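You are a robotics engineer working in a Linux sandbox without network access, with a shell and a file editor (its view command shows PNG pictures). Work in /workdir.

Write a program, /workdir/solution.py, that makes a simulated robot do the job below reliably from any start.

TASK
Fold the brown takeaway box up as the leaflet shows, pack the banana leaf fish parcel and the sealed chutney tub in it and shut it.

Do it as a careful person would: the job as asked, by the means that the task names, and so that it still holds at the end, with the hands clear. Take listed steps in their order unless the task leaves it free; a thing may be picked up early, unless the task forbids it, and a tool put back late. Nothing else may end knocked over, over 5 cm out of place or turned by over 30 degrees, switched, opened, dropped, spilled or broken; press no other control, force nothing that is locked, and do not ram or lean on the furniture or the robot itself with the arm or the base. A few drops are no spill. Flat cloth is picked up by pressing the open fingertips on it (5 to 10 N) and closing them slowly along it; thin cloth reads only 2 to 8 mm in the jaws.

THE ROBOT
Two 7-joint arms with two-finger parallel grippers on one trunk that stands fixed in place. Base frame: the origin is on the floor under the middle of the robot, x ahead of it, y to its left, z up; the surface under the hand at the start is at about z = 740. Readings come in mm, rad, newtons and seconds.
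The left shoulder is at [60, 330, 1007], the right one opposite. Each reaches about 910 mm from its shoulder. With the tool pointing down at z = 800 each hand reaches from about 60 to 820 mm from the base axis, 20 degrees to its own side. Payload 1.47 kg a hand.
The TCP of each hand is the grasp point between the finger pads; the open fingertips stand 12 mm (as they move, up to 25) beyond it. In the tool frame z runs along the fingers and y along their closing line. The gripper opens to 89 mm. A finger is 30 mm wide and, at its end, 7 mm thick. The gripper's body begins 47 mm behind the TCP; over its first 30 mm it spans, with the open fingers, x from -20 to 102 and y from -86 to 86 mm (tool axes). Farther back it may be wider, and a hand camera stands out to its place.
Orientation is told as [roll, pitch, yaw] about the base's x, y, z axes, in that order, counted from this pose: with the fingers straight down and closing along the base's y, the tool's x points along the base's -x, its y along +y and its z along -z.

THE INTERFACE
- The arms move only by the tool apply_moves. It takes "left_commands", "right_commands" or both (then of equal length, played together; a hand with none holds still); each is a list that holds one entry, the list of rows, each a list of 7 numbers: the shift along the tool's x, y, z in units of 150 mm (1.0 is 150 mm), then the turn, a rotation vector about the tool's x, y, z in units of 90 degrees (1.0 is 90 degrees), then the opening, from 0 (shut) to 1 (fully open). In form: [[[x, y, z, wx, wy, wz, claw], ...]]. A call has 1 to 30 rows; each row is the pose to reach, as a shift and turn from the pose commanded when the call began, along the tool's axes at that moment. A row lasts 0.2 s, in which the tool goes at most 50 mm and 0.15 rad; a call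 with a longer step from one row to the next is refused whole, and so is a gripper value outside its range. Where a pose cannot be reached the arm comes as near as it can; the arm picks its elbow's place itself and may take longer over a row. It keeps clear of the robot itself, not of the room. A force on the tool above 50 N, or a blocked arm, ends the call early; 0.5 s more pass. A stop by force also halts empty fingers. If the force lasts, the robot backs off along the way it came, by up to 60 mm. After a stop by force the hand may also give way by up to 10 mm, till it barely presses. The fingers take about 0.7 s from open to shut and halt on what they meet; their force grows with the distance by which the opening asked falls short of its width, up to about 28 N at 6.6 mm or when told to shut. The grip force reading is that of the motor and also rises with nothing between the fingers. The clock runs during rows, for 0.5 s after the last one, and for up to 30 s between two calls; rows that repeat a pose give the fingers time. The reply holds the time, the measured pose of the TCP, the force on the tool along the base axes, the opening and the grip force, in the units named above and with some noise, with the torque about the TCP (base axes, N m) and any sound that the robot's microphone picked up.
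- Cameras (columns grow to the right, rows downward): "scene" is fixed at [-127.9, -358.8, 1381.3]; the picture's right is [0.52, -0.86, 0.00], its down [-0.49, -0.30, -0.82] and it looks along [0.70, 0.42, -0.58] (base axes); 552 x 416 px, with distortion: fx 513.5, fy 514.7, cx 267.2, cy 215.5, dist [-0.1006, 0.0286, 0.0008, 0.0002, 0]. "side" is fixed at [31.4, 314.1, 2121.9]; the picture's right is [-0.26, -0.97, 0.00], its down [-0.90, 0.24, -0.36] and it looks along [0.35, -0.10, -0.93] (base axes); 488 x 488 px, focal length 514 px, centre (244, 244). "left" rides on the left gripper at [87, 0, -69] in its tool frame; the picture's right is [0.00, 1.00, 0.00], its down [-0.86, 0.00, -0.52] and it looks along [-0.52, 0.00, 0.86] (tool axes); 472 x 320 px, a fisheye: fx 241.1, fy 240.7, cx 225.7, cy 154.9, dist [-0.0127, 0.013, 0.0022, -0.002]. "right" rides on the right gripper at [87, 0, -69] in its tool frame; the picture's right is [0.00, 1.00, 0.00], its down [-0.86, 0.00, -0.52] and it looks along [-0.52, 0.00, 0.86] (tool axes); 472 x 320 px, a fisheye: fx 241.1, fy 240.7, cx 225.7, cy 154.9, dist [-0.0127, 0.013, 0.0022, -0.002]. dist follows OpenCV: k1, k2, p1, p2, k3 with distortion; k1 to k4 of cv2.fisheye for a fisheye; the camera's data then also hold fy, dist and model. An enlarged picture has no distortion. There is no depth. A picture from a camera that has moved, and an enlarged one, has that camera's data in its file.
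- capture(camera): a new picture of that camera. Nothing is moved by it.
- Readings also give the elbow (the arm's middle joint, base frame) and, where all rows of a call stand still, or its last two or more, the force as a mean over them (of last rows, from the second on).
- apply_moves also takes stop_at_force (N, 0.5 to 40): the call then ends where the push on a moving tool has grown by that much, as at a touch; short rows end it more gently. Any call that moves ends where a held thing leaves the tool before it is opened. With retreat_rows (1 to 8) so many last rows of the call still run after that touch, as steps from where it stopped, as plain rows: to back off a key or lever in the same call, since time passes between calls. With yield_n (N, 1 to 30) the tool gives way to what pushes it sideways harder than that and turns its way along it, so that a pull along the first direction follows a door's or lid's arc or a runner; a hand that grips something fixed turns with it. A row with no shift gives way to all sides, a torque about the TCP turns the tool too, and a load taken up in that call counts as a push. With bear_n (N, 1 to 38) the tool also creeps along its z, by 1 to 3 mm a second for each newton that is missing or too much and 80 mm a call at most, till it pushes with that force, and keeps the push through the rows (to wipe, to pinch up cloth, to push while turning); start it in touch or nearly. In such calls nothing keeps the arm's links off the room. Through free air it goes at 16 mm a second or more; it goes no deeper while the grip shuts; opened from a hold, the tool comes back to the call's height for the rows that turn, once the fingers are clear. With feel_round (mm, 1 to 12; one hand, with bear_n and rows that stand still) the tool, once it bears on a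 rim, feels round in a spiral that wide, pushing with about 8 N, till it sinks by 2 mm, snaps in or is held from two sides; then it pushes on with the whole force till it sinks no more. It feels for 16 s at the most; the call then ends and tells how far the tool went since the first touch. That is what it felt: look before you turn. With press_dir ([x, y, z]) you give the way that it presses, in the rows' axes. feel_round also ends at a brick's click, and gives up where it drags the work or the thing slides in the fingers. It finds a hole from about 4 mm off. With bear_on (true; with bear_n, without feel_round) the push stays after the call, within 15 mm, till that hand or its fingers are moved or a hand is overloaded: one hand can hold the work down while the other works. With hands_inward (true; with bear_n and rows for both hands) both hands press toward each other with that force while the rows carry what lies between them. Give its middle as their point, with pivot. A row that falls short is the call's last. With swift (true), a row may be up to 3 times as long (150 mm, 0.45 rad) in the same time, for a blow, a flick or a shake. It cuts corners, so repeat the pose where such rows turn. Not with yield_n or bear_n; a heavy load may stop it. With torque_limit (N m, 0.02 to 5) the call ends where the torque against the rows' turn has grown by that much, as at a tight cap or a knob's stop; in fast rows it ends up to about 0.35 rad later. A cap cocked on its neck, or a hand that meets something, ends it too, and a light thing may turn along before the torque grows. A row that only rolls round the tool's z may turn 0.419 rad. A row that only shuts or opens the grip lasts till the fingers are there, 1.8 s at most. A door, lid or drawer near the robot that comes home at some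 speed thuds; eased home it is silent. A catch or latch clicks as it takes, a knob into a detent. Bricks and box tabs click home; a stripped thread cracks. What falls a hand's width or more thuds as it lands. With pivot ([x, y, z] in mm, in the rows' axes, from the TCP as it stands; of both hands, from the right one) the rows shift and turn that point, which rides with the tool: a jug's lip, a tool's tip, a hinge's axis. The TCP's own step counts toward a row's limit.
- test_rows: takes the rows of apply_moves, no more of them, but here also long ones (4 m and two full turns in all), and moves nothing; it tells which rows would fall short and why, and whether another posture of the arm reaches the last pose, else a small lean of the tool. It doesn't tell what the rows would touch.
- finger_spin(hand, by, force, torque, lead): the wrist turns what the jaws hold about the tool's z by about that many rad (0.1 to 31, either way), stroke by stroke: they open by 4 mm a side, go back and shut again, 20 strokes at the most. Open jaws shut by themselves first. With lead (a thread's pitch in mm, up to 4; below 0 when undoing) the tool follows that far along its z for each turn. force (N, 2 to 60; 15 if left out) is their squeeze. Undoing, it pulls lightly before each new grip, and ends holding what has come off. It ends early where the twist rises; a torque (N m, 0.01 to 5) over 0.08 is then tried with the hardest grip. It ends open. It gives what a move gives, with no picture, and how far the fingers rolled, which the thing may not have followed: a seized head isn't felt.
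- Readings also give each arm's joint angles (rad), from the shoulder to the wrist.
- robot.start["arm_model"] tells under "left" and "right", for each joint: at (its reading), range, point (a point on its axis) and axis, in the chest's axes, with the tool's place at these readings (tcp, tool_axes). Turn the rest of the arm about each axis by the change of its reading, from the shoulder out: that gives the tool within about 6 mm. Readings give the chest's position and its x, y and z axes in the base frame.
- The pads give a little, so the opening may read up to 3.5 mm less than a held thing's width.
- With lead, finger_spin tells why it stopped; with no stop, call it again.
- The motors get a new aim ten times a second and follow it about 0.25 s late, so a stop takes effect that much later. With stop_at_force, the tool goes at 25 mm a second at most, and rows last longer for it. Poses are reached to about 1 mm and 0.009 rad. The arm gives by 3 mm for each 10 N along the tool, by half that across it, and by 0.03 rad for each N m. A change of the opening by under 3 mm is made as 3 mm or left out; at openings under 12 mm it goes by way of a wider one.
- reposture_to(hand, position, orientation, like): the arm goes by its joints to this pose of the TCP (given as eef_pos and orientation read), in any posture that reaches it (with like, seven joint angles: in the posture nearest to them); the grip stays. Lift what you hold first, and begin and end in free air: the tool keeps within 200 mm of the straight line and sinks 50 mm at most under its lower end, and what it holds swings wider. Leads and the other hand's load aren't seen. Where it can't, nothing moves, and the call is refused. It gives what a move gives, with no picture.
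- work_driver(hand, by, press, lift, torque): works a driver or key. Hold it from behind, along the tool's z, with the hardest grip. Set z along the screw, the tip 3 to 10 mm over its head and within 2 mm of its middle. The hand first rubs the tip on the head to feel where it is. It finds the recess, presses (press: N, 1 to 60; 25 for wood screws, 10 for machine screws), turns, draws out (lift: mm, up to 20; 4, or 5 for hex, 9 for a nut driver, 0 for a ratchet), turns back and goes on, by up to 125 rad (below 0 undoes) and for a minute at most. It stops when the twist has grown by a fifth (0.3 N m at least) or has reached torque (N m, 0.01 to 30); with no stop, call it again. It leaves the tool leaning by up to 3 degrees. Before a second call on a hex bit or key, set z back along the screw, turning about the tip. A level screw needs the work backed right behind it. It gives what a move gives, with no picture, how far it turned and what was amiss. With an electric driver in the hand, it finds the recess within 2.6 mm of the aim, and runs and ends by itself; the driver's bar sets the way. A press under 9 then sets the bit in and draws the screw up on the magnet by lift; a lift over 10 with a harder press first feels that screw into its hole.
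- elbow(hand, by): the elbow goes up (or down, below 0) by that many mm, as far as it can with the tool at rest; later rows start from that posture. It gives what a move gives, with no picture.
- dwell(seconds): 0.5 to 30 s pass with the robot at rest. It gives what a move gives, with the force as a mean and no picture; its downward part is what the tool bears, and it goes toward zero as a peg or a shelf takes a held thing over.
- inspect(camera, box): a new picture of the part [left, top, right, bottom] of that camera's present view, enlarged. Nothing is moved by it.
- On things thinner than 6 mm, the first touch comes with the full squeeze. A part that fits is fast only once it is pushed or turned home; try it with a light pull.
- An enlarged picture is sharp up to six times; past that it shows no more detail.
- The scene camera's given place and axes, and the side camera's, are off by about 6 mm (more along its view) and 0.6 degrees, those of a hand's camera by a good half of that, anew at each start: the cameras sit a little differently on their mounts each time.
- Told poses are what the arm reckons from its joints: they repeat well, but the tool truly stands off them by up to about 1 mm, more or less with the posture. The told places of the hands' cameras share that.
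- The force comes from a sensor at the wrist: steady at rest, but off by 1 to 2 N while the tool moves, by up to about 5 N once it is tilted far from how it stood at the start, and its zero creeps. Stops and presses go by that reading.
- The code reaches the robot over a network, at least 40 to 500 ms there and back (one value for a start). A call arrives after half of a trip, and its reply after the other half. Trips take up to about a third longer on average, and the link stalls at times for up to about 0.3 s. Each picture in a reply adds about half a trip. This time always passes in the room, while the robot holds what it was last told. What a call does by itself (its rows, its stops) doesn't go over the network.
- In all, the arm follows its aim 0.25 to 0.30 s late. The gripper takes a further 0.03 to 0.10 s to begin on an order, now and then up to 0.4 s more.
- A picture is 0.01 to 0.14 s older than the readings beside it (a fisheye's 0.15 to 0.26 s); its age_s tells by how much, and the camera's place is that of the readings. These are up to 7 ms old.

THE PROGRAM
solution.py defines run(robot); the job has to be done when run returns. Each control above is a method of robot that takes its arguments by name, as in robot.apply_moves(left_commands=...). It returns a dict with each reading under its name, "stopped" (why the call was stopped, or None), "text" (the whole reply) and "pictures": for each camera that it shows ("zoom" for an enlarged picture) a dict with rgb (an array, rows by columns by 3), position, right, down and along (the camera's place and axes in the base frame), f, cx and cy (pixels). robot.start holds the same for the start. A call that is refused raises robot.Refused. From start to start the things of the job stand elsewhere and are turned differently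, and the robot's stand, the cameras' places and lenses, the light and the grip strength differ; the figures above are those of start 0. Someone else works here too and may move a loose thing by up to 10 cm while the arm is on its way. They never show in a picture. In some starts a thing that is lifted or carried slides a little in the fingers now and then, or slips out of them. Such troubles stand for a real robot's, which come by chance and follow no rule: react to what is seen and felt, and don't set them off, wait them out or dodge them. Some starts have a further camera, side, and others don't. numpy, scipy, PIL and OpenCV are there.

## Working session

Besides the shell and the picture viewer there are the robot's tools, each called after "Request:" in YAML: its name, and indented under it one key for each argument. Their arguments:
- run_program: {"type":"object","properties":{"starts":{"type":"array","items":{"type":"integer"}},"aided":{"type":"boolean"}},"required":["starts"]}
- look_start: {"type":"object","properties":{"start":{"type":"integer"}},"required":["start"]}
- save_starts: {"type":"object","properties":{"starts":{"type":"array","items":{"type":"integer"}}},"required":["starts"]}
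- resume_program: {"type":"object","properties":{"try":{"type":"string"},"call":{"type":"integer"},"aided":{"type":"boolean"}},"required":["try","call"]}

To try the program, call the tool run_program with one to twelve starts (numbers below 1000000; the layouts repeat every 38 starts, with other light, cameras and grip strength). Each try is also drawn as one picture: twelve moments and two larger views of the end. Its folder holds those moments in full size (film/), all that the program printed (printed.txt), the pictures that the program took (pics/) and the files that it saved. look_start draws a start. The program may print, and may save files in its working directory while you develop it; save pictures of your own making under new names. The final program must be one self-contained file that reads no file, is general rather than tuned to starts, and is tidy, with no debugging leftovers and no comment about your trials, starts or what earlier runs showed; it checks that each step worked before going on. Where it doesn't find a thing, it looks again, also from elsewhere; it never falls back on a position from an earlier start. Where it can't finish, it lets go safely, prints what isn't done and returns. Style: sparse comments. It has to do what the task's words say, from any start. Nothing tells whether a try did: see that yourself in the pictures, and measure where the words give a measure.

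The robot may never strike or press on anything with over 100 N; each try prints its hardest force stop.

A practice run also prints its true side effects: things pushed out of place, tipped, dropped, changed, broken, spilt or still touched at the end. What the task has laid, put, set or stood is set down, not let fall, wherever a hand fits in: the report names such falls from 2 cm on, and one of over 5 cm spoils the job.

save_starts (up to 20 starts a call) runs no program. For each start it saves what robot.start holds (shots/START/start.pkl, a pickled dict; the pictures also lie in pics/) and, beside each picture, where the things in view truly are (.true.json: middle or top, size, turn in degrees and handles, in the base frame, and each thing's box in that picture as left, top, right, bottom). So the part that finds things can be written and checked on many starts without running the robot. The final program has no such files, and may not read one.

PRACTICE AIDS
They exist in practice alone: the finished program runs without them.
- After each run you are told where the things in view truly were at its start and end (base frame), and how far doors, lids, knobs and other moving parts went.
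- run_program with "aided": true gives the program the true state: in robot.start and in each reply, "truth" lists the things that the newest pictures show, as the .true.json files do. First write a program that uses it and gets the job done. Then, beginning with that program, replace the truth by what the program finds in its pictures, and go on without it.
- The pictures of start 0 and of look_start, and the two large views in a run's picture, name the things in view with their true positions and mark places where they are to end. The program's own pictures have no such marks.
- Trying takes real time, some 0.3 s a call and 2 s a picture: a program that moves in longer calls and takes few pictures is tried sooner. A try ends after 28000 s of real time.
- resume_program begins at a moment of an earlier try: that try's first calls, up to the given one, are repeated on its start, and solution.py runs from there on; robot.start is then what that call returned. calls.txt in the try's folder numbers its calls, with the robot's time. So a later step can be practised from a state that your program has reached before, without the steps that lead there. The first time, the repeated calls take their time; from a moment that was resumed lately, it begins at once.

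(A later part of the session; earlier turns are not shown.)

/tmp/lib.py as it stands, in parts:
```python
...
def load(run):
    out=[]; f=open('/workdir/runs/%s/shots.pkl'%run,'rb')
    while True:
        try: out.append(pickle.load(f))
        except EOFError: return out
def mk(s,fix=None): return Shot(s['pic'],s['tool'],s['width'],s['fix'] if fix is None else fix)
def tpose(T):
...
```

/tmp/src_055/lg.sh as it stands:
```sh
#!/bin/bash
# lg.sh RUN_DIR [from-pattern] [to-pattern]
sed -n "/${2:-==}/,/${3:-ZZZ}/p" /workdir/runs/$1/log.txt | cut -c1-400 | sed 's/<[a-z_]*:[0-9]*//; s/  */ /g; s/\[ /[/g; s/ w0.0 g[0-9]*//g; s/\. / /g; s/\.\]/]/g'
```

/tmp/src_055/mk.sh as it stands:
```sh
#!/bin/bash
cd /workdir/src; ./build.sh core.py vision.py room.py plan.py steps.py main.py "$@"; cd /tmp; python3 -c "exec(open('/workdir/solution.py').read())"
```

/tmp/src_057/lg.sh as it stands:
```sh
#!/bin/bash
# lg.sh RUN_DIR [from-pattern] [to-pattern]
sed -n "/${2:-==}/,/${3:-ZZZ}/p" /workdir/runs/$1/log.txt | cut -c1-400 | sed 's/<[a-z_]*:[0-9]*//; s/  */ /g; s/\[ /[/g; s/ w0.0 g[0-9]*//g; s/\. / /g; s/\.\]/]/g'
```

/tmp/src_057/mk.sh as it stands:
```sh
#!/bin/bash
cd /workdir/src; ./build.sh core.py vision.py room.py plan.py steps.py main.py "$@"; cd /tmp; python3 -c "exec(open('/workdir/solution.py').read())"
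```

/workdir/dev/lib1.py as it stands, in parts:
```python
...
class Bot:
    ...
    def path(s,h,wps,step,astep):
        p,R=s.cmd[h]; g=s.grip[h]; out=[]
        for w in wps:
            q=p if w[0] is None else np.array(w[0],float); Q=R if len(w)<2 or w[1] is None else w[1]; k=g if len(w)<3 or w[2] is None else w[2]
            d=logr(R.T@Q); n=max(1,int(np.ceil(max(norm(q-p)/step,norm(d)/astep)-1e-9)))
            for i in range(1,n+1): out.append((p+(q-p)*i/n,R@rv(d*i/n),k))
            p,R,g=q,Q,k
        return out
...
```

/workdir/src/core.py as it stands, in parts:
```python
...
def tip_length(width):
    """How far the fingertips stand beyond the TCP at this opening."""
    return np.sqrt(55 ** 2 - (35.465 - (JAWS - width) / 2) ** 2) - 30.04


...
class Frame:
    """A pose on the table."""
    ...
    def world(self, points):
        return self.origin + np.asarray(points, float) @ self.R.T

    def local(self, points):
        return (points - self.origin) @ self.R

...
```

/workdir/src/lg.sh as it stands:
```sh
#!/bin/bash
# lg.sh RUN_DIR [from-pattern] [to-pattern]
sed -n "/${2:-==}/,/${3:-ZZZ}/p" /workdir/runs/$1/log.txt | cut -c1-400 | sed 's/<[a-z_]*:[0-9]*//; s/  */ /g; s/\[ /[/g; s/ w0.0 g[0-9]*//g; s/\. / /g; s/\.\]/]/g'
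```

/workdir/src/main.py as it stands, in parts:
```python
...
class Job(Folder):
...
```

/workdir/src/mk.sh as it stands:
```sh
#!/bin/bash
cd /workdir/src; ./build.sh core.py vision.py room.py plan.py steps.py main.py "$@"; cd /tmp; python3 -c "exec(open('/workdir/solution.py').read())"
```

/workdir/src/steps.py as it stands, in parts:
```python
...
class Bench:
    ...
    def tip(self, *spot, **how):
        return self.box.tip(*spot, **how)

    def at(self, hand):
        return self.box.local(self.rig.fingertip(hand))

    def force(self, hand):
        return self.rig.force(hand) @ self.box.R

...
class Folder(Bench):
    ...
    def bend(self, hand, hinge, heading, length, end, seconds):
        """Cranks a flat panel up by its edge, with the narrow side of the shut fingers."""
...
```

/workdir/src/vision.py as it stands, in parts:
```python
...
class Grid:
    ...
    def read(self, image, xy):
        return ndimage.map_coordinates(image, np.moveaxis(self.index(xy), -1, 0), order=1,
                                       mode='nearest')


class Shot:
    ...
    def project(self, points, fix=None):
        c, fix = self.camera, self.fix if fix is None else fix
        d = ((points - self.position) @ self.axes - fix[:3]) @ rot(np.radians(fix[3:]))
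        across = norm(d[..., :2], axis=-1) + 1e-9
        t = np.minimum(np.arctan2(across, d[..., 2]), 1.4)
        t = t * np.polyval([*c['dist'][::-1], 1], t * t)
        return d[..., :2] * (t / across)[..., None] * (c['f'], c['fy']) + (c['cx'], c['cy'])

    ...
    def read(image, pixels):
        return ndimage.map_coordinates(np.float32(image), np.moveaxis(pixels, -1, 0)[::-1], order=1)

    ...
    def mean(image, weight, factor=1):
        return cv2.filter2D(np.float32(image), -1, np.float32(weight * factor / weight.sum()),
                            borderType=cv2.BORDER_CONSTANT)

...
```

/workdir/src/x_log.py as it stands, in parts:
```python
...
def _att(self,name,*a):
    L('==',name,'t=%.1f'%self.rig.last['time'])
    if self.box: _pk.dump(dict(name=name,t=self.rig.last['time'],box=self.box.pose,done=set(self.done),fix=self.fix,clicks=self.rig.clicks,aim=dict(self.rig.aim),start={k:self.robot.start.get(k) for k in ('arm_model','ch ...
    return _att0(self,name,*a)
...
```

```bash
cd /workdir; src/lg.sh 059_start80 '== left ears' '== front roll'; src/lg.sh 059_start41 '== first side' '== left ears'
```

```text
== left ears t=157.9
 164 posture left el 158(-0.6,2.3) 4(0.1,2.4) -> el -4(0.0,1.8) 5(0.1,2.4)
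 166 ears:927 L[-141 -94.4 80.4] F[0.2 -0.1 0 ] R[62.2 0.9 70.1] F[0 -0.3 0.2] el -6(0.1,1.8) 9(0.1,2.4)
 169 hold:810 R[61.8 0.8 3.2] F[0.5 -0.4 2.8] 
 171 hold:815 R[61.8 0.8 2.8] F[0.1 -0.4 29 ] 
 176 ears:932 L[-62.9 -60.8 17.1] F[0.8 -0.3 0.4] R[61.8 0.8 2.8] F[0.1 -0.5 29.1] 
 185 wait L[-62.8 -60.8 17.2] F[0.7 -0.5 0.3] R[61.8 0.8 2.8] F[0 -0.2 29 ]
 187 ears:937 L[-71.4 -106.7 80.1] F[-0.3 0.2 0.1] R[61.8 0.8 2.8] F[0.2 -0.4 28.7] 
 195 ears:932 L[-62.6 61.3 16.8] F[0.9 0.4 0.2] R[61.8 0.8 2.8] F[-0.1 -0.5 29.1] 
 204 wait L[-62.6 61.3 16.8] F[0.7 0.3 0.3] R[61.8 0.8 2.8] F[0.1 -0.3 28.9]
 206 ears:937 L[-70.7 107.5 80.1] F[-0.1 0.2 0 ] R[61.8 0.8 2.8] F[0 -0.1 28.4] 
 210 ears:940 L[-129.3 -0.1 30 ] F[-0.1 -0 0.2] R[61.9 0.8 2.8] F[0.4 -0.6 29.7] 
 211 unhold:822 R[62.7 0.9 10.7] F[-0.2 -0.5 -0.1] 
 219 look:784 el 1(0.2,2.3) 151(-0.4,1.6)
 fit #8 [430.8 109.6 -90.1] sup 47 moved [-0.2 -0.7 0 ] err [1.8 -0.4 -0.1] LBE=83 LFE=85 LS=87 RBE=-11 RFE=-11 RS=86 
== right ears t=218.8
 224 posture right el -8(0.1,2.0) -18(0.2,2.4) -> el -8(0.1,2.0) -1(0.0,2.4)
 226 ears:927 L[-61.5 -0 69.3] F[0 -0.1 0.2] R[141 -94.2 80.1] F[0.1 -0.4 0.1] el 0(0.1,2.0) -0(0.0,2.4)
 228 hold:810 L[-61.6 0.5 2.9] F[-0.6 -1.8 5.5] 
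 230 hold:815 L[-61.6 0.5 2.5] F[0.8 0.3 27 ] 
 235 ears:932 L[-61.6 0.5 2.5] F[0.5 0.6 27.2] R[61.9 -60.2 17.2] F[-0.6 -0.5 0.3] 
 244 wait L[-61.6 0.5 2.5] F[0.5 0.5 27 ] R[62 -60.6 17.5] F[-0.4 -0.6 0.4]
 246 ears:937 L[-61.6 0.5 2.5] F[0.6 0.5 27.2] R[71 -106.4 80.8] F[0.1 -0.4 -0.3] 
 254 ears:932 L[-61.8 0.5 2.5] F[0.6 0.2 27.2] R[61.7 61.1 17.8] F[-0 0.4 -0.1] 
 263 wait L[-61.8 0.5 2.5] F[0.5 0.5 27.2] R[61.6 61 17.8] F[-0.1 0.1 -0.2]
 265 ears:937 L[-61.8 0.5 2.5] F[0.5 0.5 27.2] R[70.6 106.3 80.7] F[0.1 -0.3 0.1] 
 270 ears:940 L[-61.9 0.6 2.5] F[0.3 0.3 27.7] R[128.6 0.1 30.1] F[0 -0.6 0.1] 
 271 unhold:822 L[-61.3 -0.1 9.8] F[0.1 0 0.1] 
 277 look:784 el 2(0.2,2.3) 170(-0.5,1.7)
 fit #9 [430 110 -90.1] sup 46 moved [-0.8 0.5 -0 ] err [1 0 -0.1] LBE=83 LFE=85 LS=87 RBE=83 RFE=84 RS=86 
== front roll t=276.8
== first side t=0.0
 1 get_ready:753 
 6 posture left el -1(0.1,-2.6) 147(-1.0,-2.6) -> el -3(0.0,1.3) 147(-1.0,-2.6)
 8 get_ready:753 
 13 posture right el -3(0.0,1.3) 142(-0.9,-2.6) -> el -3(0.0,1.3) 1(0.0,1.2)
 23 survey:769 el 84(-0.7,-2.5) 0(0.0,1.2)
 28 survey:769 el -35(-0.6,-3.1) 0(0.0,1.2)
 32 survey:769 el -15(-0.5,-2.4) 0(0.0,1.2)
 39 survey:769 el -23(-0.8,0.5) 0(0.0,1.2)
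 44 survey:769 el 9(-0.8,2.1) 0(0.0,1.2)
 fit #4 [419 37.2 -81.9] sup 178 moved [7 -0.8 -1.9] err [-1 0.2 -0.5] [1.3 -0.9 -8.8 -0.5 0.1 0.2]
 52 fold_panel:900 L[-170.5 -1.6 68.9] F[-0.1 0 -0.2] R[61.2 1.3 70.5] F[0.1 -0.2 -0.2] el 60(-1.0,2.3) 62(0.8,2.4)
 55 hold:810 R[60.9 2.2 3.1] F[-0.1 0.7 2.3] 
 57 hold:815 R[61 2.2 2.6] F[5.4 -0.7 35.4] 
 60 touch_down:802 L[-170.6 -1.9 0.1] F[-1.8 -4.4 12.3] R[60.9 2 2.6] F[5.3 -0.3 34.9] 
 62 bend:883 L[-163.2 -1.7 -0 ] F[-19.9 -2.9 12.1] R[60.9 2 2.6] F[5.6 -0.4 35.2] 
 !! ['stopped in row 17 (left hand): the force on the tool passed its limit at 50 N (the readings are from after the stop); the commanded pose is now the measured one']
 66 bend:886 L[-143.1 -1.5 38 ] F[-2.5 1.2 -1.4] R[63.3 2.4 4.2] F[2.5 -1.3 5.4] 
 FAILED stopped in row 17 (left hand): the force on the tool passed its limit at 50 N (the readings are from after the stop); the commanded pose is now the measured one
 68 back_off:1210 L[-141.6 -0.8 109.4] F[-0 -0.2 -0.4] R[62.3 2.5 3.1] F[1.3 -1.1 3.9] 
 70 unhold:822 R[63 3 11.3] F[0.1 0.4 -0.5] 
 72 back_off:1210 R[62.3 3.4 82 ] F[0.3 0.3 -0.5] 
 79 look:784 el -89(-0.8,2.2) -5(0.0,1.2)
 fit #5 [422.2 34.3 -81.7] sup 47 moved [3.2 -2.9 0.1] err [1.2 0.3 0.2] LS=26 RS=1 
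 87 fold_panel:900 L[-169.5 0.8 71 ] F[0 0 -0.1] R[62.8 1.3 70.3] F[0.2 0.2 0 ] el 75(-1.1,2.4) 64(0.8,2.4)
 90 hold:810 R[62 0.9 3.1] F[0.6 -0.4 2.7] 
 92 hold:815 R[62 0.8 2.6] F[5.9 -2.1 35.1] 
 94 touch_down:802 L[-169.1 0.1 0.2] F[0.3 -1.6 4.2] R[61.9 0.8 2.6] F[5.6 -1.7 34.9] 
 97 bend:883 L[-158.3 -0.4 2.3] F[-12.8 -2.5 5.6] R[61.9 0.8 2.6] F[5.8 -1.8 34.9] 
 102 bend:886 L[-165.2 0 12 ] F[0.3 0.1 0.1] R[62 0.9 2.6] F[5.5 -1.6 34.6] 
 106 bend:891 L[-72.9 0.1 28.6] F[-9.9 -3.1 11.8] R[61.9 1 2.6] F[5.4 -1.1 34.4] 
 115 wait L[-71.5 0.1 26.6] F[-5.5 -1.1 4.8] R[61.9 1.1 2.6] F[5.5 -1.3 34.6]
 117 bend:894 L[-114 1.9 50.6] F[-0.5 -8.7 22.3] R[61.9 1.1 2.6] F[5.1 -0.5 33.8] 
 118 bend:895 L[-119.3 0.3 104.3] F[0.4 0.1 -0.1] R[61.9 1 2.6] F[5.7 -1.4 34.8] 
 119 unhold:822 R[61.8 1.5 10.9] F[-0.2 0.2 -0.5] 
 127 look:784 el -108(-1.0,2.1) -12(0.0,1.1)
 fit #6 [422.3 34.5 -81.8] sup 47 moved [0.1 0.2 -0.1] err [1.3 0.5 0.1] LBE=-22 LFE=-22 LS=85 RS=1 
== second side t=126.9
 carry [420 60 -90] ('left', -99, 0, 0) edge 246 outline 39 hand 26
 139 arrange:846 L[-100.1 0.5 74.6] F[0.1 -0 -0.1] w40.3 g0 R[429.3 -205.8 300.2] F[-0.1 0.2 -0.2] el 50(-1.5,-2.3) -12(0.0,1.1)
 140 pinch:825 L[-100.3 0.3 19.1] F[0.4 0.1 0.1] w40.3 g0 
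 142 pinch:826 L[-100.2 0.3 18.8] F[0 0.2 0.1] w2.9 g24 
 148 arrange:848 L[-124.4 15.4 18.9] F[0 0 -0.1] w2.9 g24 
 150 unpinch:830 L[-99.5 0.1 79 ] F[0.2 0.2 -0.1] w34.1 g0 
 161 look:784 el -72(-0.7,2.1) -12(0.0,1.1)
 fit #7 [419.4 60.8 -89.9] sup 47 moved [-0.6 0.8 0.1] err [0.4 -0.2 0.1] LBE=-22 LFE=-22 LS=89 RS=1 
 167 posture right el 55(-0.7,2.3) -61(0.8,1.9) -> el 55(-0.7,2.3) -1(0.0,2.1)
 169 fold_panel:900 L[-63.2 0.5 69.2] F[0.3 0.1 -0.3] R[171 -0.9 70.5] F[-0.1 0.1 0 ] el -11(-0.8,2.0) 0(0.0,2.1)
 172 hold:810 L[-63.2 -0.3 2.8] F[-0.6 -1.7 5.6] 
 173 hold:815 L[-63.1 -0.3 2.3] F[-7.6 -2.8 37.9] 
 176 touch_down:802 L[-63 -0.2 2.3] F[-7.4 -2.5 37.7] R[170.6 -1 0.2] F[0.3 -0.5 3.5] 
 178 bend:883 L[-63 -0.1 2.3] F[-7.5 -2.4 37.6] R[163.5 -2.1 0.4] F[18.2 -1.2 6 ] 
 184 bend:886 L[-63.2 -0 2.3] F[-7.7 -2.6 37.8] R[172.1 -1.5 10.9] F[-0.3 0 -0.5] 
 188 bend:891 L[-63.2 -0 2.3] F[-7.3 -2.4 37.4] R[79.2 -1.2 28.1] F[9.4 -1.3 9.3] 
 196 wait L[-63.1 0.1 2.3] F[-7.4 -2.2 37.5] R[77.8 -0.9 26.4] F[7.2 0.2 5.3]
 198 bend:894 L[-63 0.1 2.3] F[-6.7 -1.6 37.3] R[126.8 -1.3 43 ] F[-0.1 0.7 -0.3] 
 199 bend:895 L[-63 0.1 2.3] F[-6.3 -1.2 36.9] R[126.7 -1.3 103 ] F[0.3 0.2 -0.1] 
 201 unhold:822 L[-64.1 -0 9.6] F[-0 -0.2 -0.2] 
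 207 look:784 el -78(-0.8,2.1) 143(-0.4,1.6)
 fit #8 [420 61.9 -90 ] sup 44 moved [0.5 1.1 -0.1] err [1 0.9 0 ] LBE=-22 LFE=-22 LS=89 RBE=-12 RFE=-12 RS=86 
== left ears t=207.3
```

```bash
cd /workdir; cat > /tmp/c5.py <<'E'
import re,glob
import numpy as np
rows=[]
for p in sorted(glob.glob('/workdir/runs/05[7-9]_*/log.txt')):
    L=open(p).read().split('\n'); el=None; step=None
    for i,l in enumerate(L):
        if l.startswith('=='): step=l[3:].split(' t=')[0]
        m=re.search(r'el (-?\d+)\((-?[\d.]+),(-?[\d.]+)\) (-?\d+)\((-?[\d.]+),(-?[\d.]+)\)\s*$',l)
        if m: el=list(map(float,m.groups()))
        if 'touch_down' in l and 'bend' in l:
            def hands(l): return {h:(np.array(a.split(),float),np.array(b.split(),float)) for h,a,b in re.findall(r'([LR])\[([^\]]*)\] F\[([^\]]*)\]',l)}
            H=hands(l); h=min(H,key=lambda k:H[k][1][2]); H2=hands(L[i+1])
            if h not in H2: continue
            e=el[:3] if h=='L' else el[3:]
            q=H2[h][0]; off={'first side':abs(q[0])-165,'second side':abs(q[0])-165,'flap':q[1]-356.5}.get(step,abs(q[0])-152.2)
            rows.append((abs(e[1]),p.split('/')[-2],step,h,e,H[h][0][2],H[h][1][2],H2[h][1],round(off,1)))
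rows.sort(key=lambda r:-r[6])
for r in rows[:14]: print(*r[1:])
A=np.array([(r[0],r[6],r[8]) for r in rows]); print(len(A)); 
for lo,hi in ((0,.3),(.3,.6),(.6,.85),(.85,2)):
    k=(A[:,0]>=lo)&(A[:,0]<hi); print(lo,hi,k.sum(),A[k,1].mean(),A[k,1].std(),A[k,1].max())
print(np.percentile(A[:,2],[0,2,10,50,90,98,100]))
E
python3 /tmp/c5.py; grep -n "" runs/059_start41/calls.txt | sed -n 20,45p | cut -c1-150
```

```text
059_start41 first side L [60.0, -1.0, 2.3] 0.1 12.3 [-19.9  -2.9  12.1] -1.8
059_start78 second side R [1.0, 0.0, 2.1] 0.2 7.1 [17.2 -1.6  5.9] -2.1
059_start46 first side L [12.0, -1.0, 1.9] 0.3 6.6 [-18.9  -1.8   3.9] -2.7
057_start0 second side L [42.0, -1.1, 1.9] 0.1 6.5 [-19.1  -1.8   9. ] -1.1
058_start41 first side L [45.0, -0.8, 2.3] -0.2 6.4 [-16.5  -0.9   6.4] -1.7
059_start60 left wing L [-11.0, -0.4, 1.7] 0.1 6.4 [-17.3  -0.5   6.1] -1.1
059_start60 second side L [1.0, 0.0, 1.6] 0.1 6.0 [-18.1  -1.9   6.5] -1.5
057_start22 second side L [125.0, -1.3, 1.9] -0.0 5.9 [-21.3  -1.8   5. ] -1.6
058_start40 left wing L [9.0, 0.1, 1.8] 0.4 5.8 [-20.7  -2.5   7.7] -1.2
059_start80 first side L [-5.0, -0.9, 1.7] -0.3 5.6 [-18.   -1.7   9.2] -0.6
059_start43 second side R [61.0, 0.8, 2.4] 0.1 5.5 [16.1 -0.3  5. ] -1.9
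059_start41 left wing L [-0.0, -0.0, 1.8] -0.1 5.4 [-19.   -1.8   7.9] -1.4
059_start45 first side L [102.0, -1.5, 1.9] 0.1 5.4 [-18.7  -1.9   6.1] -1.9
059_start39 right wing R [1.0, 0.0, 2.0] 0.5 5.2 [21.3 -3.2  6.9] -0.4
87
0 0.3 43 3.8232558139534887 1.2022918442480044 7.1
0.3 0.6 15 3.3 1.3914021704740869 6.4
0.6 0.85 14 3.7428571428571433 1.347332966437391 6.4
0.85 2 15 5.02 2.3520770962420996 12.3
[-15.    -14.196  -2.7    -1.3    -0.3     0.496   1.   ]
20:20 44.7 s capture
21:21 49.5 s apply_moves
22:22 52.5 s apply_moves
23:23 54.9 s apply_moves
24:24 57.1 s apply_moves
25:25 59.5 s apply_moves
26:26 61.9 s apply_moves
27:27 66.0 s apply_moves
28:28 68.4 s apply_moves
29:29 69.7 s apply_moves
30:30 72.1 s apply_moves
31:31 77.2 s apply_moves
32:32 79.4 s apply_moves
33:33 79.6 s capture
34:34 84.3 s apply_moves
35:35 87.1 s apply_moves
36:36 89.5 s apply_moves
37:37 91.8 s apply_moves
38:38 94.4 s apply_moves
39:39 96.7 s apply_moves
40:40 102.4 s apply_moves
41:41 106.4 s apply_moves
42:42 115.1 s dwell
43:43 116.7 s apply_moves
44:44 118.0 s apply_moves
45:45 119.3 s apply_moves
```

```bash
cd /workdir; cat > src/x_t.py <<'E'


def run(robot):
    st=_pk.load(open('/workdir/runs/059_start41/states.pkl','rb')) if _os.path.exists('/workdir/runs/059_start41/states.pkl') else None
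    robot.start.update(ARM)
    j=Job(robot); j.box=Frame(419,37.2,-81.9); r=j.rig
    r.aim['left']=j.tip(-171,0,70,-90); j.holder='right'
    print(r.last['left_joint angles'])
    m0=r.move
    def move(hand,w,**k):
        if len(w)>15:
            for i in range(0,len(w),2):
                m0(hand,w[i:i+2],**k); print(i,j.box.local(r.aim[hand][0]+r.aim[hand][1][:,2]*tip_length(0)),j.at(hand),j.force(hand),np.round(r.last['left_joint angles'],2).tolist())
        else:
            m0(hand,w,**k); print(j.box.local(r.aim[hand][0]+r.aim[hand][1][:,2]*tip_length(0)),j.at(hand),j.force(hand),np.round(r.last['left_joint angles'],2).tolist())
    r.move=move
    try: j.bend('left',(-99,0),-90,50,149,1)
    except Failed as e: print(e)
E
python3 - <<'E'
import pickle,json
st=pickle.load(open('/workdir/runs/059_start41/states.pkl','rb'))
import numpy as np
def c(o):
    if isinstance(o,dict): return {k:c(v) for k,v in o.items()}
    if isinstance(o,(list,tuple,np.ndarray)): return [c(v) for v in o]
    return float(o) if isinstance(o,(float,np.floating)) else o
open('/workdir/src/x_t.py','a').write('\nARM='+repr(c(st['start']))+'\n')
print(c(st['start'])['arm_model']['left']['range'])
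E
src/mk.sh x_log.py x_t.py
```

```text
[[-3.05433, 3.05433], [-2.02458, 2.05949], [-3.05433, 3.05433], [-0.05236, 3.15905], [-3.05433, 3.05433], [-1.65806, 3.10669], [-3.05433, 3.05433]]
```

Request:
resume_program:
  try: "059_start41"
  call: 24
  aided: true

```text
start 41: the program ran to its end; ended at 72 s after 10 calls; force stops 1, the hardest at 50 N; side effects: fish box is still touched; fish box left side is still touched; picture: runs/060_start41/film.png
truly, at the start (base frame, mm): brown takeaway box middle [420.0, 37.0, 741.0], turned -82.0 degrees; banana leaf fish parcel middle [495.0, -230.0, 758.0], turned 73.0 degrees; brown takeaway box inside top [421.0, 37.0, 743.0], turned -82.0 degrees; sealed chutney tub middle [587.0, -258.0, 760.0], turned 73.0 degrees; brown takeaway box back wall middle [530.0, 53.0, 741.0], turned to -0.0 degrees (shut 90.0, open 0.0); small steel tray middle [529.0, -241.0, 746.0], turned 73.0 degrees; brown takeaway box left side middle [402.0, 160.0, 741.0], turned to 0.0 degrees (shut 90.0, open 0.0); brown takeaway box left back ear middle [512.0, 176.0, 741.0], turned to 0.0 degrees (shut 90.0, open 0.0); brown takeaway box front wall middle [309.0, 21.0, 741.0], turned to -0.0 degrees (shut 90.0, open 0.0); brown takeaway box right side middle [438.0, -86.0, 741.0], turned to 0.0 degrees (shut 90.0, open 0.0); brown takeaway box right back ear middle [548.0, -70.0, 741.0], turned to 0.0 degrees (shut 90.0, open 0.0); brown takeaway box left front ear middle [290.0, 143.0, 741.0], turned to -0.0 degrees (shut 90.0, open 0.0); brown takeaway box lid middle [636.0, 69.0, 741.0], turned to 0.0 degrees (shut 90.0, open 0.0); brown takeaway box wall top middle [281.0, 17.0, 741.0], turned to -0.0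 degrees (shut 90.0, open 0.0); brown takeaway box left lid wing middle [622.0, 182.0, 741.0], turned to 0.0 degrees (shut 90.0, open 0.0); brown takeaway box inner wall middle [254.0, 12.0, 741.0], turned to -0.0 degrees (shut 90.0, open 0.0)
truly, at the end (base frame, mm): brown takeaway box middle [421.0, 32.0, 743.0], turned -82.0 degrees; banana leaf fish parcel middle [495.0, -230.0, 758.0], turned 73.0 degrees; brown takeaway box inside top [423.0, 32.0, 745.0], turned -82.0 degrees; sealed chutney tub middle [587.0, -258.0, 760.0], turned 73.0 degrees; brown takeaway box left side middle [405.0, 145.0, 765.0], turned to 52.5 degrees (shut 90.0, open 0.0); brown takeaway box right side middle [439.0, -91.0, 742.0], turned to 1.4 degrees (shut 90.0, open 0.0); brown takeaway box left front ear middle [294.0, 129.0, 765.0], turned to -0.0 degrees (shut 90.0, open 0.0); brown takeaway box left back ear middle [515.0, 160.0, 765.0], turned to 0.1 degrees (shut 90.0, open 0.0); brown takeaway box front wall middle [311.0, 16.0, 743.0], turned to 0.0 degrees (shut 90.0, open 0.0); brown takeaway box back wall middle [532.0, 48.0, 743.0], turned to 0.2 degrees (shut 90.0, open 0.0); brown takeaway box right back ear middle [549.0, -75.0, 742.0], turned to 0.1 degrees (shut 90.0, open 0.0); brown takeaway box right front ear middle [328.0, -107.0, 742.0], turned to 0.1 degrees (shut 90.0, open 0.0); brown takeaway box wall top middle [283.0, 12.0, 743.0], turned to -0.0 degrees (shut 90.0, open 0.0); brown takeaway box inner wall middle [255.0, 8.0, 743.0], turned to -0.0 degrees (shut 90.0, open 0.0); brown takeaway box lid middle [638.0, 63.0, 744.0], turned to -0.1 degrees (shut 90.0, open 0.0); brown takeaway box right lid wing middle [657.0, -50.0, 742.0], turned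 to 0.4 degrees (shut 90.0, open 0.0)
truly, parts that move: brown takeaway box back wall turns from 90 (shut) to 0 (open) degrees: -0 at the start, -0 to 0.2 on the way, 0.2 at the end; brown takeaway box left side turns from 90 (shut) to 0 (open) degrees: 0 at the start, 0 to 52.5 on the way, 52.5 at the end; brown takeaway box left back ear turns from 90 (shut) to 0 (open) degrees: 0 at the start, 0 to 0.1 on the way, 0.1 at the end; brown takeaway box front wall turns from 90 (shut) to 0 (open) degrees: -0 at the start, -0 to -0 on the way, 0 at the end; brown takeaway box right side turns from 90 (shut) to 0 (open) degrees: 0 at the start, 0 to 1.4 on the way, 1.4 at the end; brown takeaway box right back ear turns from 90 (shut) to 0 (open) degrees: 0 at the start, 0 to 0.1 on the way, 0.1 at the end; brown takeaway box left front ear turns from 90 (shut) to 0 (open) degrees: -0 at the start, -0 to -0 on the way, -0 at the end; brown takeaway box lid turns from 90 (shut) to 0 (open) degrees: 0 at the start, -0.1 to 0 on the way, -0.1 at the end
[1.307, -0.246, -0.977, 2.621, -0.325, 0.688, 2.311]
[-171.   -0.   -2.] [-170.8   -2.    -0. ] [-1.8 -4.4 12.3] [1.4, 0.15, -0.99, 2.65, 0.32, 0.44, 1.84]
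[-153.6    0.7    1.2] [-163.2   -1.6    0.2] [-20.   -3.   12.2] [1.41, 0.18, -0.98, 2.62, 0.32, 0.46, 1.87]
0 [-151.2    1.3    5.3] [-163.1   -1.7    0.5] [-20.7   0.2   0.3] [1.42, 0.18, -0.99, 2.62, 0.3, 0.46, 1.9]
2 [-150.1    1.6   11.8] [-162.2   -1.9    6.9] [-20.1   0.6  -0.6] [1.45, 0.14, -1.03, 2.62, 0.24, 0.48, 1.94]
4 [-148.5    1.2   17.8] [-161.    -1.9   12.4] [-22.2   0.    0.1] [1.47, 0.12, -1.05, 2.62, 0.18, 0.5, 1.99]
6 [-146.5    0.7   23. ] [-159.    -2.    18.4] [-23.9   0.6   3.2] [1.49, 0.08, -1.08, 2.62, 0.12, 0.52, 2.04]
8 [-143.9    0.1   27.8] [-156.2   -1.9   24.3] [-23.6  -0.6   6.4] [1.5, 0.05, -1.09, 2.61, 0.06, 0.53, 2.09]
10 [-140.7   -0.4   32. ] [-152.5   -1.9   30.3] [-24.9  -0.8  11.8] [1.5, 0.02, -1.09, 2.6, 0.02, 0.55, 2.13]
12 [-137.6   -0.6   35.7] [-147.5   -1.7   36. ] [-22.9  -3.2  15.8] [1.5, 0.0, -1.09, 2.59, -0.01, 0.57, 2.15]
stopped in row 2 (left hand): the force on the tool passed its limit at 50 N (the readings are from after the stop); the commanded pose is now the measured one
```

```bash
cd /workdir; ls runs/060_start41 runs/060_start41/film; cat runs/060_start41/log.txt | tail -5
```

```text
runs/060_start41:
calls.txt
film
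film.png
log.txt
printed.txt
solution.py

runs/060_start41/film:
00_0s.png
01_6s.png
02_13s.png
03_20s.png
04_27s.png
05_32s.png
06_43s.png
07_50s.png
08_55s.png
09_62s.png
10_68s.png
11_72s.png
  68 bend:886<run:1380 L[-156.2   -1.9   24.3] F[-23.6  -0.6   6.4] w0.0 g21 R[61.9  2.4  2.7] F[ 7.5 -1.  35.9] w0.0 g21 
  69 bend:886<run:1380 L[-152.5   -1.9   30.3] F[-24.9  -0.8  11.8] w0.0 g21 R[62.   2.4  2.7] F[ 7.8 -0.7 35.8] w0.0 g21 
  70 bend:886<run:1380 L[-147.5   -1.7   36. ] F[-22.9  -3.2  15.8] w0.0 g21 R[62.1  2.3  2.7] F[ 7.7 -0.6 35.5] w0.0 g22 
    !! ['stopped in row 2 (left hand): the force on the tool passed its limit at 50 N (the readings are from after the stop); the commanded pose is now the measured one']
  72 bend:886<run:1380 L[-139.2   -1.1   40.3] F[-1.9  0.7 -1.8] w0.0 g21 R[63.2  2.8  4. ] F[ 1.  -1.2  4.6] w0.0 g20 
```

View /workdir/runs/060_start41/film.png

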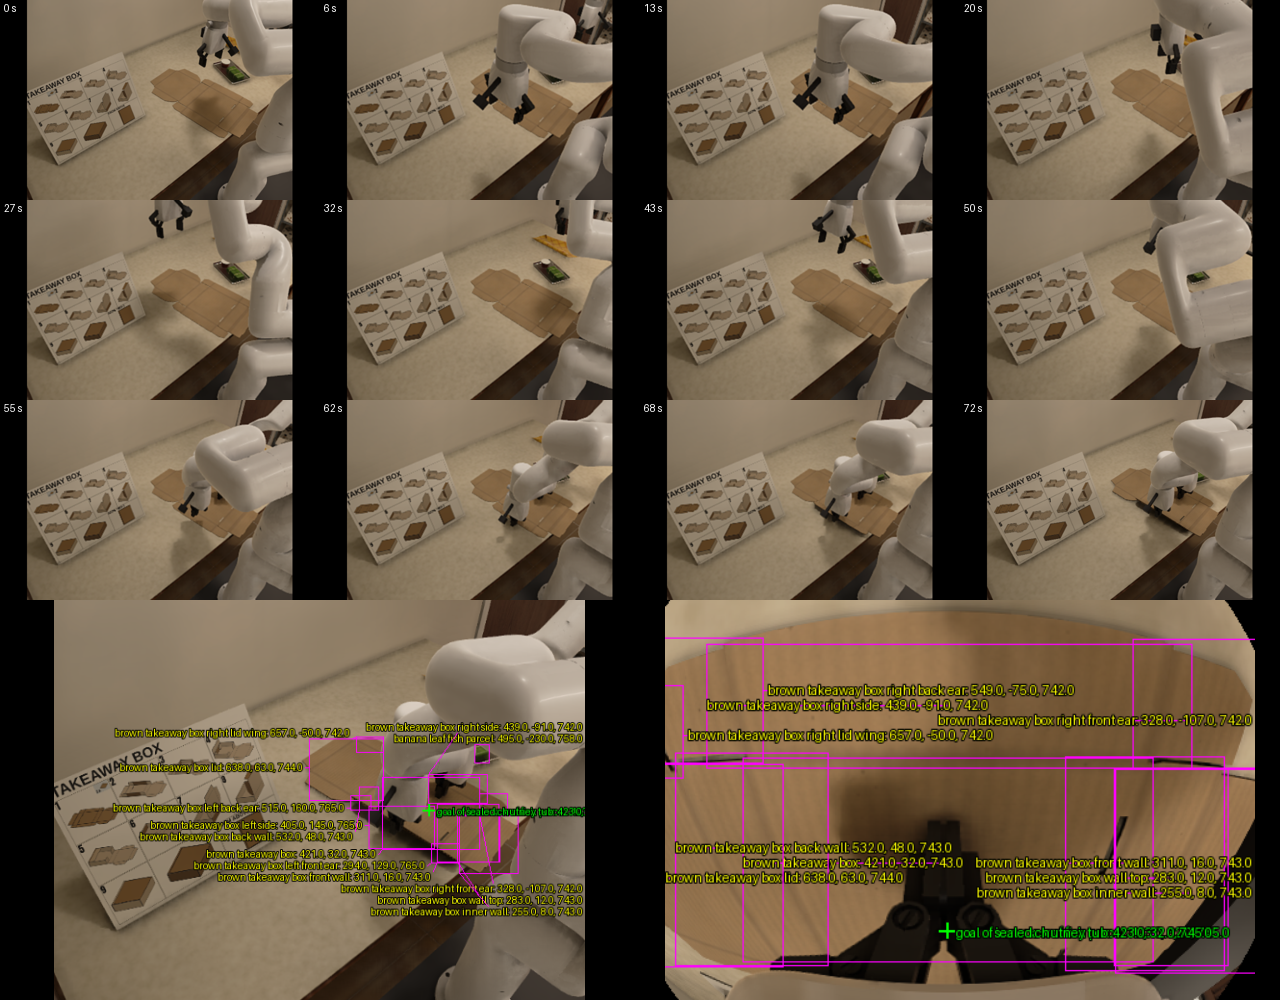

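```bash
cd /workdir; python3 - <<'E'
s=open('/workdir/src/x_t.py').read()
s=s.replace("""            for i in range(0,len(w),2):
                m0(hand,w[i:i+2],**k); print""","""            m0(hand,w[:13]); a=np.linspace(0,1,4)[1:]
            w=[(p[0]+(q[0]-p[0])*t,*q[1:]) for p,q in zip(w[12:18],w[13:19]) for t in a]
            for i in range(0,len(w)):
                m0(hand,w[i:i+1],**k); print""").replace("np.round(r.last['left_joint angles'],2).tolist())\n        else","np.round(r.last['left_wrist_torque'],2),j.force('right'),[t['now'] for t in r.last.get('truth',[]) if t['name'].endswith('left side')])\n        else")
open('/workdir/src/x_t.py','w').write(s)
E
src/mk.sh x_log.py x_t.py
```

```text
(no output)
```

Request:
resume_program:
  try: "059_start41"
  call: 24
  aided: true

```text
start 41: the program ran to its end; ended at 92 s after 25 calls; force stops 0; side effects: fish box is still touched; picture: runs/061_start41/film.png
truly, at the start (base frame, mm): brown takeaway box middle [420.0, 37.0, 741.0], turned -82.0 degrees; banana leaf fish parcel middle [495.0, -230.0, 758.0], turned 73.0 degrees; brown takeaway box inside top [421.0, 37.0, 743.0], turned -82.0 degrees; sealed chutney tub middle [587.0, -258.0, 760.0], turned 73.0 degrees; brown takeaway box back wall middle [530.0, 53.0, 741.0], turned to -0.0 degrees (shut 90.0, open 0.0); small steel tray middle [529.0, -241.0, 746.0], turned 73.0 degrees; brown takeaway box left side middle [402.0, 160.0, 741.0], turned to 0.0 degrees (shut 90.0, open 0.0); brown takeaway box left back ear middle [512.0, 176.0, 741.0], turned to 0.0 degrees (shut 90.0, open 0.0); brown takeaway box front wall middle [309.0, 21.0, 741.0], turned to -0.0 degrees (shut 90.0, open 0.0); brown takeaway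 box right side middle [438.0, -86.0, 741.0], turned to 0.0 degrees (shut 90.0, open 0.0); brown takeaway box right back ear middle [548.0, -70.0, 741.0], turned to 0.0 degrees (shut 90.0, open 0.0); brown takeaway box left front ear middle [290.0, 143.0, 741.0], turned to -0.0 degrees (shut 90.0, open 0.0); brown takeaway box lid middle [636.0, 69.0, 741.0], turned to 0.0 degrees (shut 90.0, open 0.0); brown takeaway box wall top middle [281.0, 17.0, 741.0], turned to -0.0 degrees (shut 90.0, open 0.0); brown takeaway box left lid wing middle [622.0, 182.0, 741.0], turned to 0.0 degrees (shut 90.0, open 0.0); brown takeaway box inner wall middle [254.0, 12.0, 741.0], turned to -0.0 degrees (shut 90.0, open 0.0)
truly, at the end (base frame, mm): brown takeaway box middle [420.0, 36.0, 741.0], turned -82.0 degrees; banana leaf fish parcel middle [495.0, -230.0, 758.0], turned 73.0 degrees; brown takeaway box inside top [422.0, 36.0, 743.0], turned -82.0 degrees; sealed chutney tub middle [587.0, -258.0, 760.0], turned 73.0 degrees; brown takeaway box right side middle [438.0, -87.0, 741.0], turned to 0.1 degrees (shut 90.0, open 0.0); brown takeaway box left side middle [405.0, 138.0, 766.0], turned to 79.7 degrees (shut 90.0, open 0.0); brown takeaway box back wall middle [531.0, 52.0, 741.0], turned to 0.1 degrees (shut 90.0, open 0.0); brown takeaway box front wall middle [309.0, 20.0, 742.0], turned to 0.0 degrees (shut 90.0, open 0.0); brown takeaway box right back ear middle [548.0, -71.0, 742.0], turned to 0.1 degrees (shut 90.0, open 0.0); brown takeaway box right front ear middle [327.0, -103.0, 742.0], turned to 0.0 degrees (shut 90.0, open 0.0); brown takeaway box left front ear middle [293.0, 127.0, 765.0], turned to -10.3 degrees (shut 90.0, open 0.0); brown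 takeaway box left back ear middle [514.0, 159.0, 765.0], turned to -10.3 degrees (shut 90.0, open 0.0); brown takeaway box wall top middle [281.0, 15.0, 742.0], turned to -0.0 degrees (shut 90.0, open 0.0); brown takeaway box inner wall middle [254.0, 11.0, 742.0], turned to -0.0 degrees (shut 90.0, open 0.0); brown takeaway box lid middle [636.0, 67.0, 742.0], turned to -0.1 degrees (shut 90.0, open 0.0); brown takeaway box right lid wing middle [656.0, -45.0, 742.0], turned to 0.0 degrees (shut 90.0, open 0.0)
truly, parts that move: brown takeaway box back wall turns from 90 (shut) to 0 (open) degrees: -0 at the start, -0 to 0.1 on the way, 0.1 at the end; brown takeaway box left side turns from 90 (shut) to 0 (open) degrees: 0 at the start, 0 to 146.9 on the way, 79.7 at the end; brown takeaway box left back ear turns from 90 (shut) to 0 (open) degrees: 0 at the start, -27.9 to 0.1 on the way, -10.3 at the end; brown takeaway box front wall turns from 90 (shut) to 0 (open) degrees: -0 at the start, -0 to -0 on the way, 0 at the end; brown takeaway box right side turns from 90 (shut) to 0 (open) degrees: 0 at the start, 0 to 0.1 on the way, 0.1 at the end; brown takeaway box right back ear turns from 90 (shut) to 0 (open) degrees: 0 at the start, 0 to 0.1 on the way, 0.1 at the end; brown takeaway box left front ear turns from 90 (shut) to 0 (open) degrees: -0 at the start, -27.9 to -0 on the way, -10.3 at the end; brown takeaway box lid turns from 90 (shut) to 0 (open) degrees: 0 at the start, -0.1 to 0 on the way, -0.1 at the end
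[1.307, -0.246, -0.977, 2.621, -0.325, 0.688, 2.311]
[-171.   -0.   -2.] [-170.8   -2.    -0. ] [-1.8 -4.4 12.3] [1.4, 0.15, -0.99, 2.65, 0.32, 0.44, 1.84]
[-153.6    0.7    1.2] [-163.2   -1.6    0.2] [-20.   -3.   12.2] [1.41, 0.18, -0.98, 2.62, 0.32, 0.46, 1.87]
0 [-138.8   -0.6   34.6] [-149.2   -2.2   34.4] [-24.   -3.1  15.3] [ 0.3  0.1 -0.1] [ 7.4 -0.7 35.7] [43.1]
1 [-138.2   -0.6   35.2] [-148.8   -2.    34.7] [-23.5  -2.8  15.7] [ 0.3  0.2 -0.1] [ 7.6 -0.6 35.7] [43.6]
2 [-137.6   -0.6   35.7] [-147.    -1.8   36.4] [-23.   -3.8  17.3] [ 0.3  0.2 -0.1] [ 7.6 -0.6 35.7] [46.4]
3 [-136.8   -0.6   36.3] [-146.6   -1.7   36.6] [-23.8  -4.6  18.9] [ 0.3  0.1 -0.1] [ 7.6 -0.3 35.3] [46.8]
4 [-135.9   -0.6   36.9] [-138.1   -2.3   36.2] [-6.4  0.7  3.4] [0. 0. 0.] [ 7.5 -0.8 35.7] [60.4]
5 [-135.    -0.6   37.5] [-137.2   -2.4   36.5] [-6.8  0.7  3.5] [ 0.  0. -0.] [ 7.8 -0.9 36. ] [61.1]
6 [-134.1   -0.6   38. ] [-135.9   -2.2   36.9] [-6.3  0.6  3.3] [0. 0. 0.] [ 7.7 -0.8 36. ] [62.6]
7 [-133.2   -0.6   38.6] [-134.5   -2.3   37.4] [-5.7  0.7  3. ] [ 0.1  0.  -0. ] [ 7.5 -1.  36.1] [64.6]
8 [-132.2   -0.6   39.1] [-134.1   -2.2   37.9] [-5.3 -0.5  2.8] [ 0.1  0.  -0. ] [ 7.7 -0.9 36.1] [65.3]
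9 [-131.2   -0.5   39.5] [-132.5   -2.4   38.1] [-5.   0.6  2.8] [0.1 0.  0. ] [ 7.6 -0.9 36. ] [67.1]
10 [-130.2   -0.5   40. ] [-131.8   -2.3   38.4] [-4.7 -0.3  2.8] [ 0.1  0.  -0. ] [ 7.8 -0.9 36. ] [68.1]
11 [-129.2   -0.5   40.4] [-130.5   -2.3   39.1] [-3.6  1.8 -0.1] [0.1 0.  0. ] [ 7.7 -1.  36.1] [70.2]
12 [-128.1   -0.4   40.8] [-129.4   -2.    39.3] [-4.4 -0.1  2.4] [ 0.  0. -0.] [ 7.6 -1.  36. ] [71.2]
13 [-127.    -0.4   41.1] [-128.6   -2.1   39.4] [-4.4 -0.2  2.4] [ 0.  0. -0.] [ 7.6 -0.9 35.9] [72.2]
14 [-125.9   -0.3   41.5] [-127.3   -2.4   39.7] [-3.3  1.8 -0.4] [ 0.1 -0.   0. ] [ 7.6 -1.2 35.9] [74.1]
15 [-124.1   -0.2   42.3] [-125.9   -2.4   40. ] [-3.1  0.8 -0.7] [ 0.1 -0.   0. ] [ 7.7 -1.1 36. ] [75.5]
16 [-122.4   -0.1   43.2] [-123.7   -2.5   40.8] [-2.5  0.9 -0.7] [0.1 0.  0. ] [ 7.5 -0.9 35.7] [78.4]
17 [-120.6    0.    44.1] [-122.9   -2.7   41.6] [-2.9  0.7 -0.9] [ 0.1 -0.   0. ] [ 7.3 -1.  36. ] [79.2]
[-76.1  -0.6  23.5] [-78.4  -1.7  26.5] [-8.8 -1.3 12. ] [1.52, 0.23, -0.94, 2.46, 0.35, 0.58, 2.02]
[-126.4   -2.3   40.7] [-126.4   -2.3   40.7] [ 0.1 -0.1 -0.3] [1.56, 0.02, -1.1, 2.57, 0.04, 0.57, 2.15]
[-126.4   -2.3  100.7] [-126.2   -1.6  100.9] [ 0.   0.1 -0.1] [1.49, -0.27, -1.03, 2.51, -0.32, 0.8, 2.42]
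```

```bash
cd /workdir; cat > /tmp/c6.py <<'E'
exec(open('/tmp/lib.py').read())
import glob, collections
runs=sorted(os.path.basename(os.path.dirname(p)) for p in glob.glob('/workdir/runs/05[5-9]_*/shots.pkl'))
def tan(sh,fr,a,b):
    px=sh.project(fr.world(np.linspace(a,b,12))); t=sh.read(sh.warmth+.22*sh.light,px)[sh.read(sh.clear,px)>.99]
    return (t.min(),np.ptp(t)) if len(t)>8 else None
V={}
for n,s in (('left',-1),('right',1)):
    V[n+' side']=[((s*104,0,0),(s*132,0,0))]
    V[n+' wing']=[((s*99,y,0),(s*127,y,0)) for y in (180,232,270)]
    V[n+' ears']=[((s*z1,y*95,35),(s*z2,y*130,35)) for y in (-1,1) for z1,z2 in ((101,106),)]
V['front roll']=[((0,-125,0),(0,-185,0))]
V['flap']=[((0,305,0),(0,338,0))]
H=collections.defaultdict(list)
for r in runs:
    S=load(r); prev=set()
    for i,s in enumerate(S):
        if s['hand']!='left': continue
        t=tpose(s['T'])
        if t is None: continue
        if s['where'].startswith('lid'):
            sh=mk(s); fr=Frame(*t); print(r,i,'lid',s['T'].get('brown takeaway box lid',{}).get('now'),np.round([tan(sh,fr,(95,-55,z),(95,-15,z)) for z in (45,63)]+[tan(sh,fr,(90,-35,53),(95,-35,66))],2).tolist())
        if not s['where'].startswith('look'): continue
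        sh=mk(s); fr=Frame(*t)
        for fold,spots in V.items():
            new=fold in s['done'] and 'confirm' in s['where'] and fold not in prev
            flat=fold not in s['done']
            if not(new or flat): continue
            if flat and 'ears' in fold and not fold.split()[0]+' side' in s['done']: continue
            for k,sp in enumerate(spots): H[fold,k,new].append(tan(sh,fr,*sp))
        if 'confirm' in s['where']: prev=set(s['done'])
for k in sorted(H):
    v=np.array([x for x in H[k] if x is not None]).reshape(-1,2); m=np.minimum(v[:,0]-.13,.12-v[:,1])
    print(k,len(H[k]),'seen',len(v),'card',(m>0).sum(),np.round(np.percentile(m,[0,10,50,90,100]),2).tolist() if len(v) else '')
E
python3 /tmp/c6.py
```

```text
057_start15 44 lid 93.1 [[0.30000001192092896, 0.019999999552965164], [-0.009999999776482582, 0.019999999552965164], [-0.0, 0.28999999165534973]]
057_start9 43 lid 92.6 [[0.44999998807907104, 0.019999999552965164], [0.05000000074505806, 0.019999999552965164], [0.07000000029802322, 0.33000001311302185]]
058_start38 30 lid 92.5 [[0.3199999928474426, 0.029999999329447746], [-0.009999999776482582, 0.019999999552965164], [-0.009999999776482582, 0.27000001072883606]]
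059_start39 29 lid 92.3 [[0.3100000023841858, 0.03999999910593033], [-0.17000000178813934, 0.029999999329447746], [-0.15000000596046448, 0.41999998688697815]]
059_start41 31 lid 92.8 [[0.3100000023841858, 0.05000000074505806], [-0.0, 0.029999999329447746], [0.009999999776482582, 0.27000001072883606]]
059_start43 30 lid 92.4 [[0.3100000023841858, 0.019999999552965164], [-0.009999999776482582, 0.009999999776482582], [-0.0, 0.2800000011920929]]
059_start60 30 lid 92.3 [[0.3400000035762787, 0.019999999552965164], [-0.15000000596046448, 0.20000000298023224], [-0.14000000059604645, 0.4699999988079071]]
059_start78 30 lid 92.4 [[0.2800000011920929, 0.019999999552965164], [-0.019999999552965164, 0.009999999776482582], [-0.019999999552965164, 0.2800000011920929]]
059_start80 30 lid 92.2 [[0.36000001430511475, 0.019999999552965164], [-0.10000000149011612, 0.019999999552965164], [-0.07999999821186066, 0.4099999964237213]]
059_start82 30 lid 92.7 [[0.3199999928474426, 0.019999999552965164], [-0.009999999776482582, 0.009999999776482582], [0.0, 0.30000001192092896]]
('flap', 0, False) 204 seen 204 card 204 [0.05, 0.07, 0.09, 0.11, 0.12]
('flap', 0, True) 16 seen 16 card 16 [0.05, 0.07, 0.08, 0.09, 0.1]
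('front roll', 0, False) 170 seen 170 card 149 [-0.65, -0.2, 0.04, 0.07, 0.09]
('front roll', 0, True) 15 seen 15 card 0 [-0.47, -0.45, -0.38, -0.28, -0.24]
('left ears', 0, False) 52 seen 52 card 5 [-0.25, -0.2, -0.14, -0.0, 0.04]
('left ears', 0, True) 23 seen 23 card 0 [-0.26, -0.18, -0.14, -0.13, -0.1]
('left ears', 1, False) 52 seen 52 card 45 [-0.38, -0.25, 0.08, 0.1, 0.11]
('left ears', 1, True) 23 seen 23 card 0 [-0.22, -0.21, -0.16, -0.15, -0.15]
('left side', 0, False) 29 seen 29 card 29 [0.05, 0.06, 0.07, 0.09, 0.09]
('left side', 0, True) 25 seen 25 card 0 [-0.36, -0.33, -0.25, -0.16, -0.14]
('left wing', 0, False) 220 seen 218 card 218 [0.03, 0.06, 0.09, 0.11, 0.11]
('left wing', 0, True) 16 seen 16 card 0 [-0.4, -0.29, -0.16, -0.14, -0.14]
('left wing', 1, False) 220 seen 218 card 218 [0.04, 0.07, 0.09, 0.1, 0.11]
('left wing', 1, True) 16 seen 16 card 0 [-0.52, -0.48, -0.31, -0.13, -0.12]
('left wing', 2, False) 220 seen 218 card 218 [0.02, 0.06, 0.08, 0.1, 0.11]
('left wing', 2, True) 16 seen 16 card 0 [-0.52, -0.46, -0.27, -0.14, -0.13]
('right ears', 0, False) 84 seen 82 card 40 [-0.33, -0.27, -0.0, 0.08, 0.1]
('right ears', 0, True) 23 seen 23 card 0 [-0.29, -0.21, -0.15, -0.13, -0.11]
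('right ears', 1, False) 84 seen 84 card 73 [-0.45, -0.02, 0.05, 0.08, 0.09]
('right ears', 1, True) 23 seen 23 card 0 [-0.23, -0.21, -0.17, -0.12, -0.08]
('right side', 0, False) 24 seen 24 card 20 [-0.44, -0.24, 0.06, 0.09, 0.1]
('right side', 0, True) 25 seen 25 card 0 [-0.46, -0.45, -0.36, -0.22, -0.11]
('right wing', 0, False) 236 seen 233 card 233 [0.05, 0.07, 0.09, 0.1, 0.11]
('right wing', 0, True) 16 seen 16 card 0 [-0.59, -0.55, -0.43, -0.33, -0.28]
('right wing', 1, False) 236 seen 76 card 76 [0.05, 0.07, 0.09, 0.11, 0.11]
('right wing', 1, True) 16 seen 6 card 0 [-0.64, -0.53, -0.41, -0.31, -0.3]
('right wing', 2, False) 236 seen 227 card 227 [0.05, 0.07, 0.09, 0.11, 0.12]
('right wing', 2, True) 16 seen 16 card 0 [-0.6, -0.56, -0.46, -0.34, -0.31]
```

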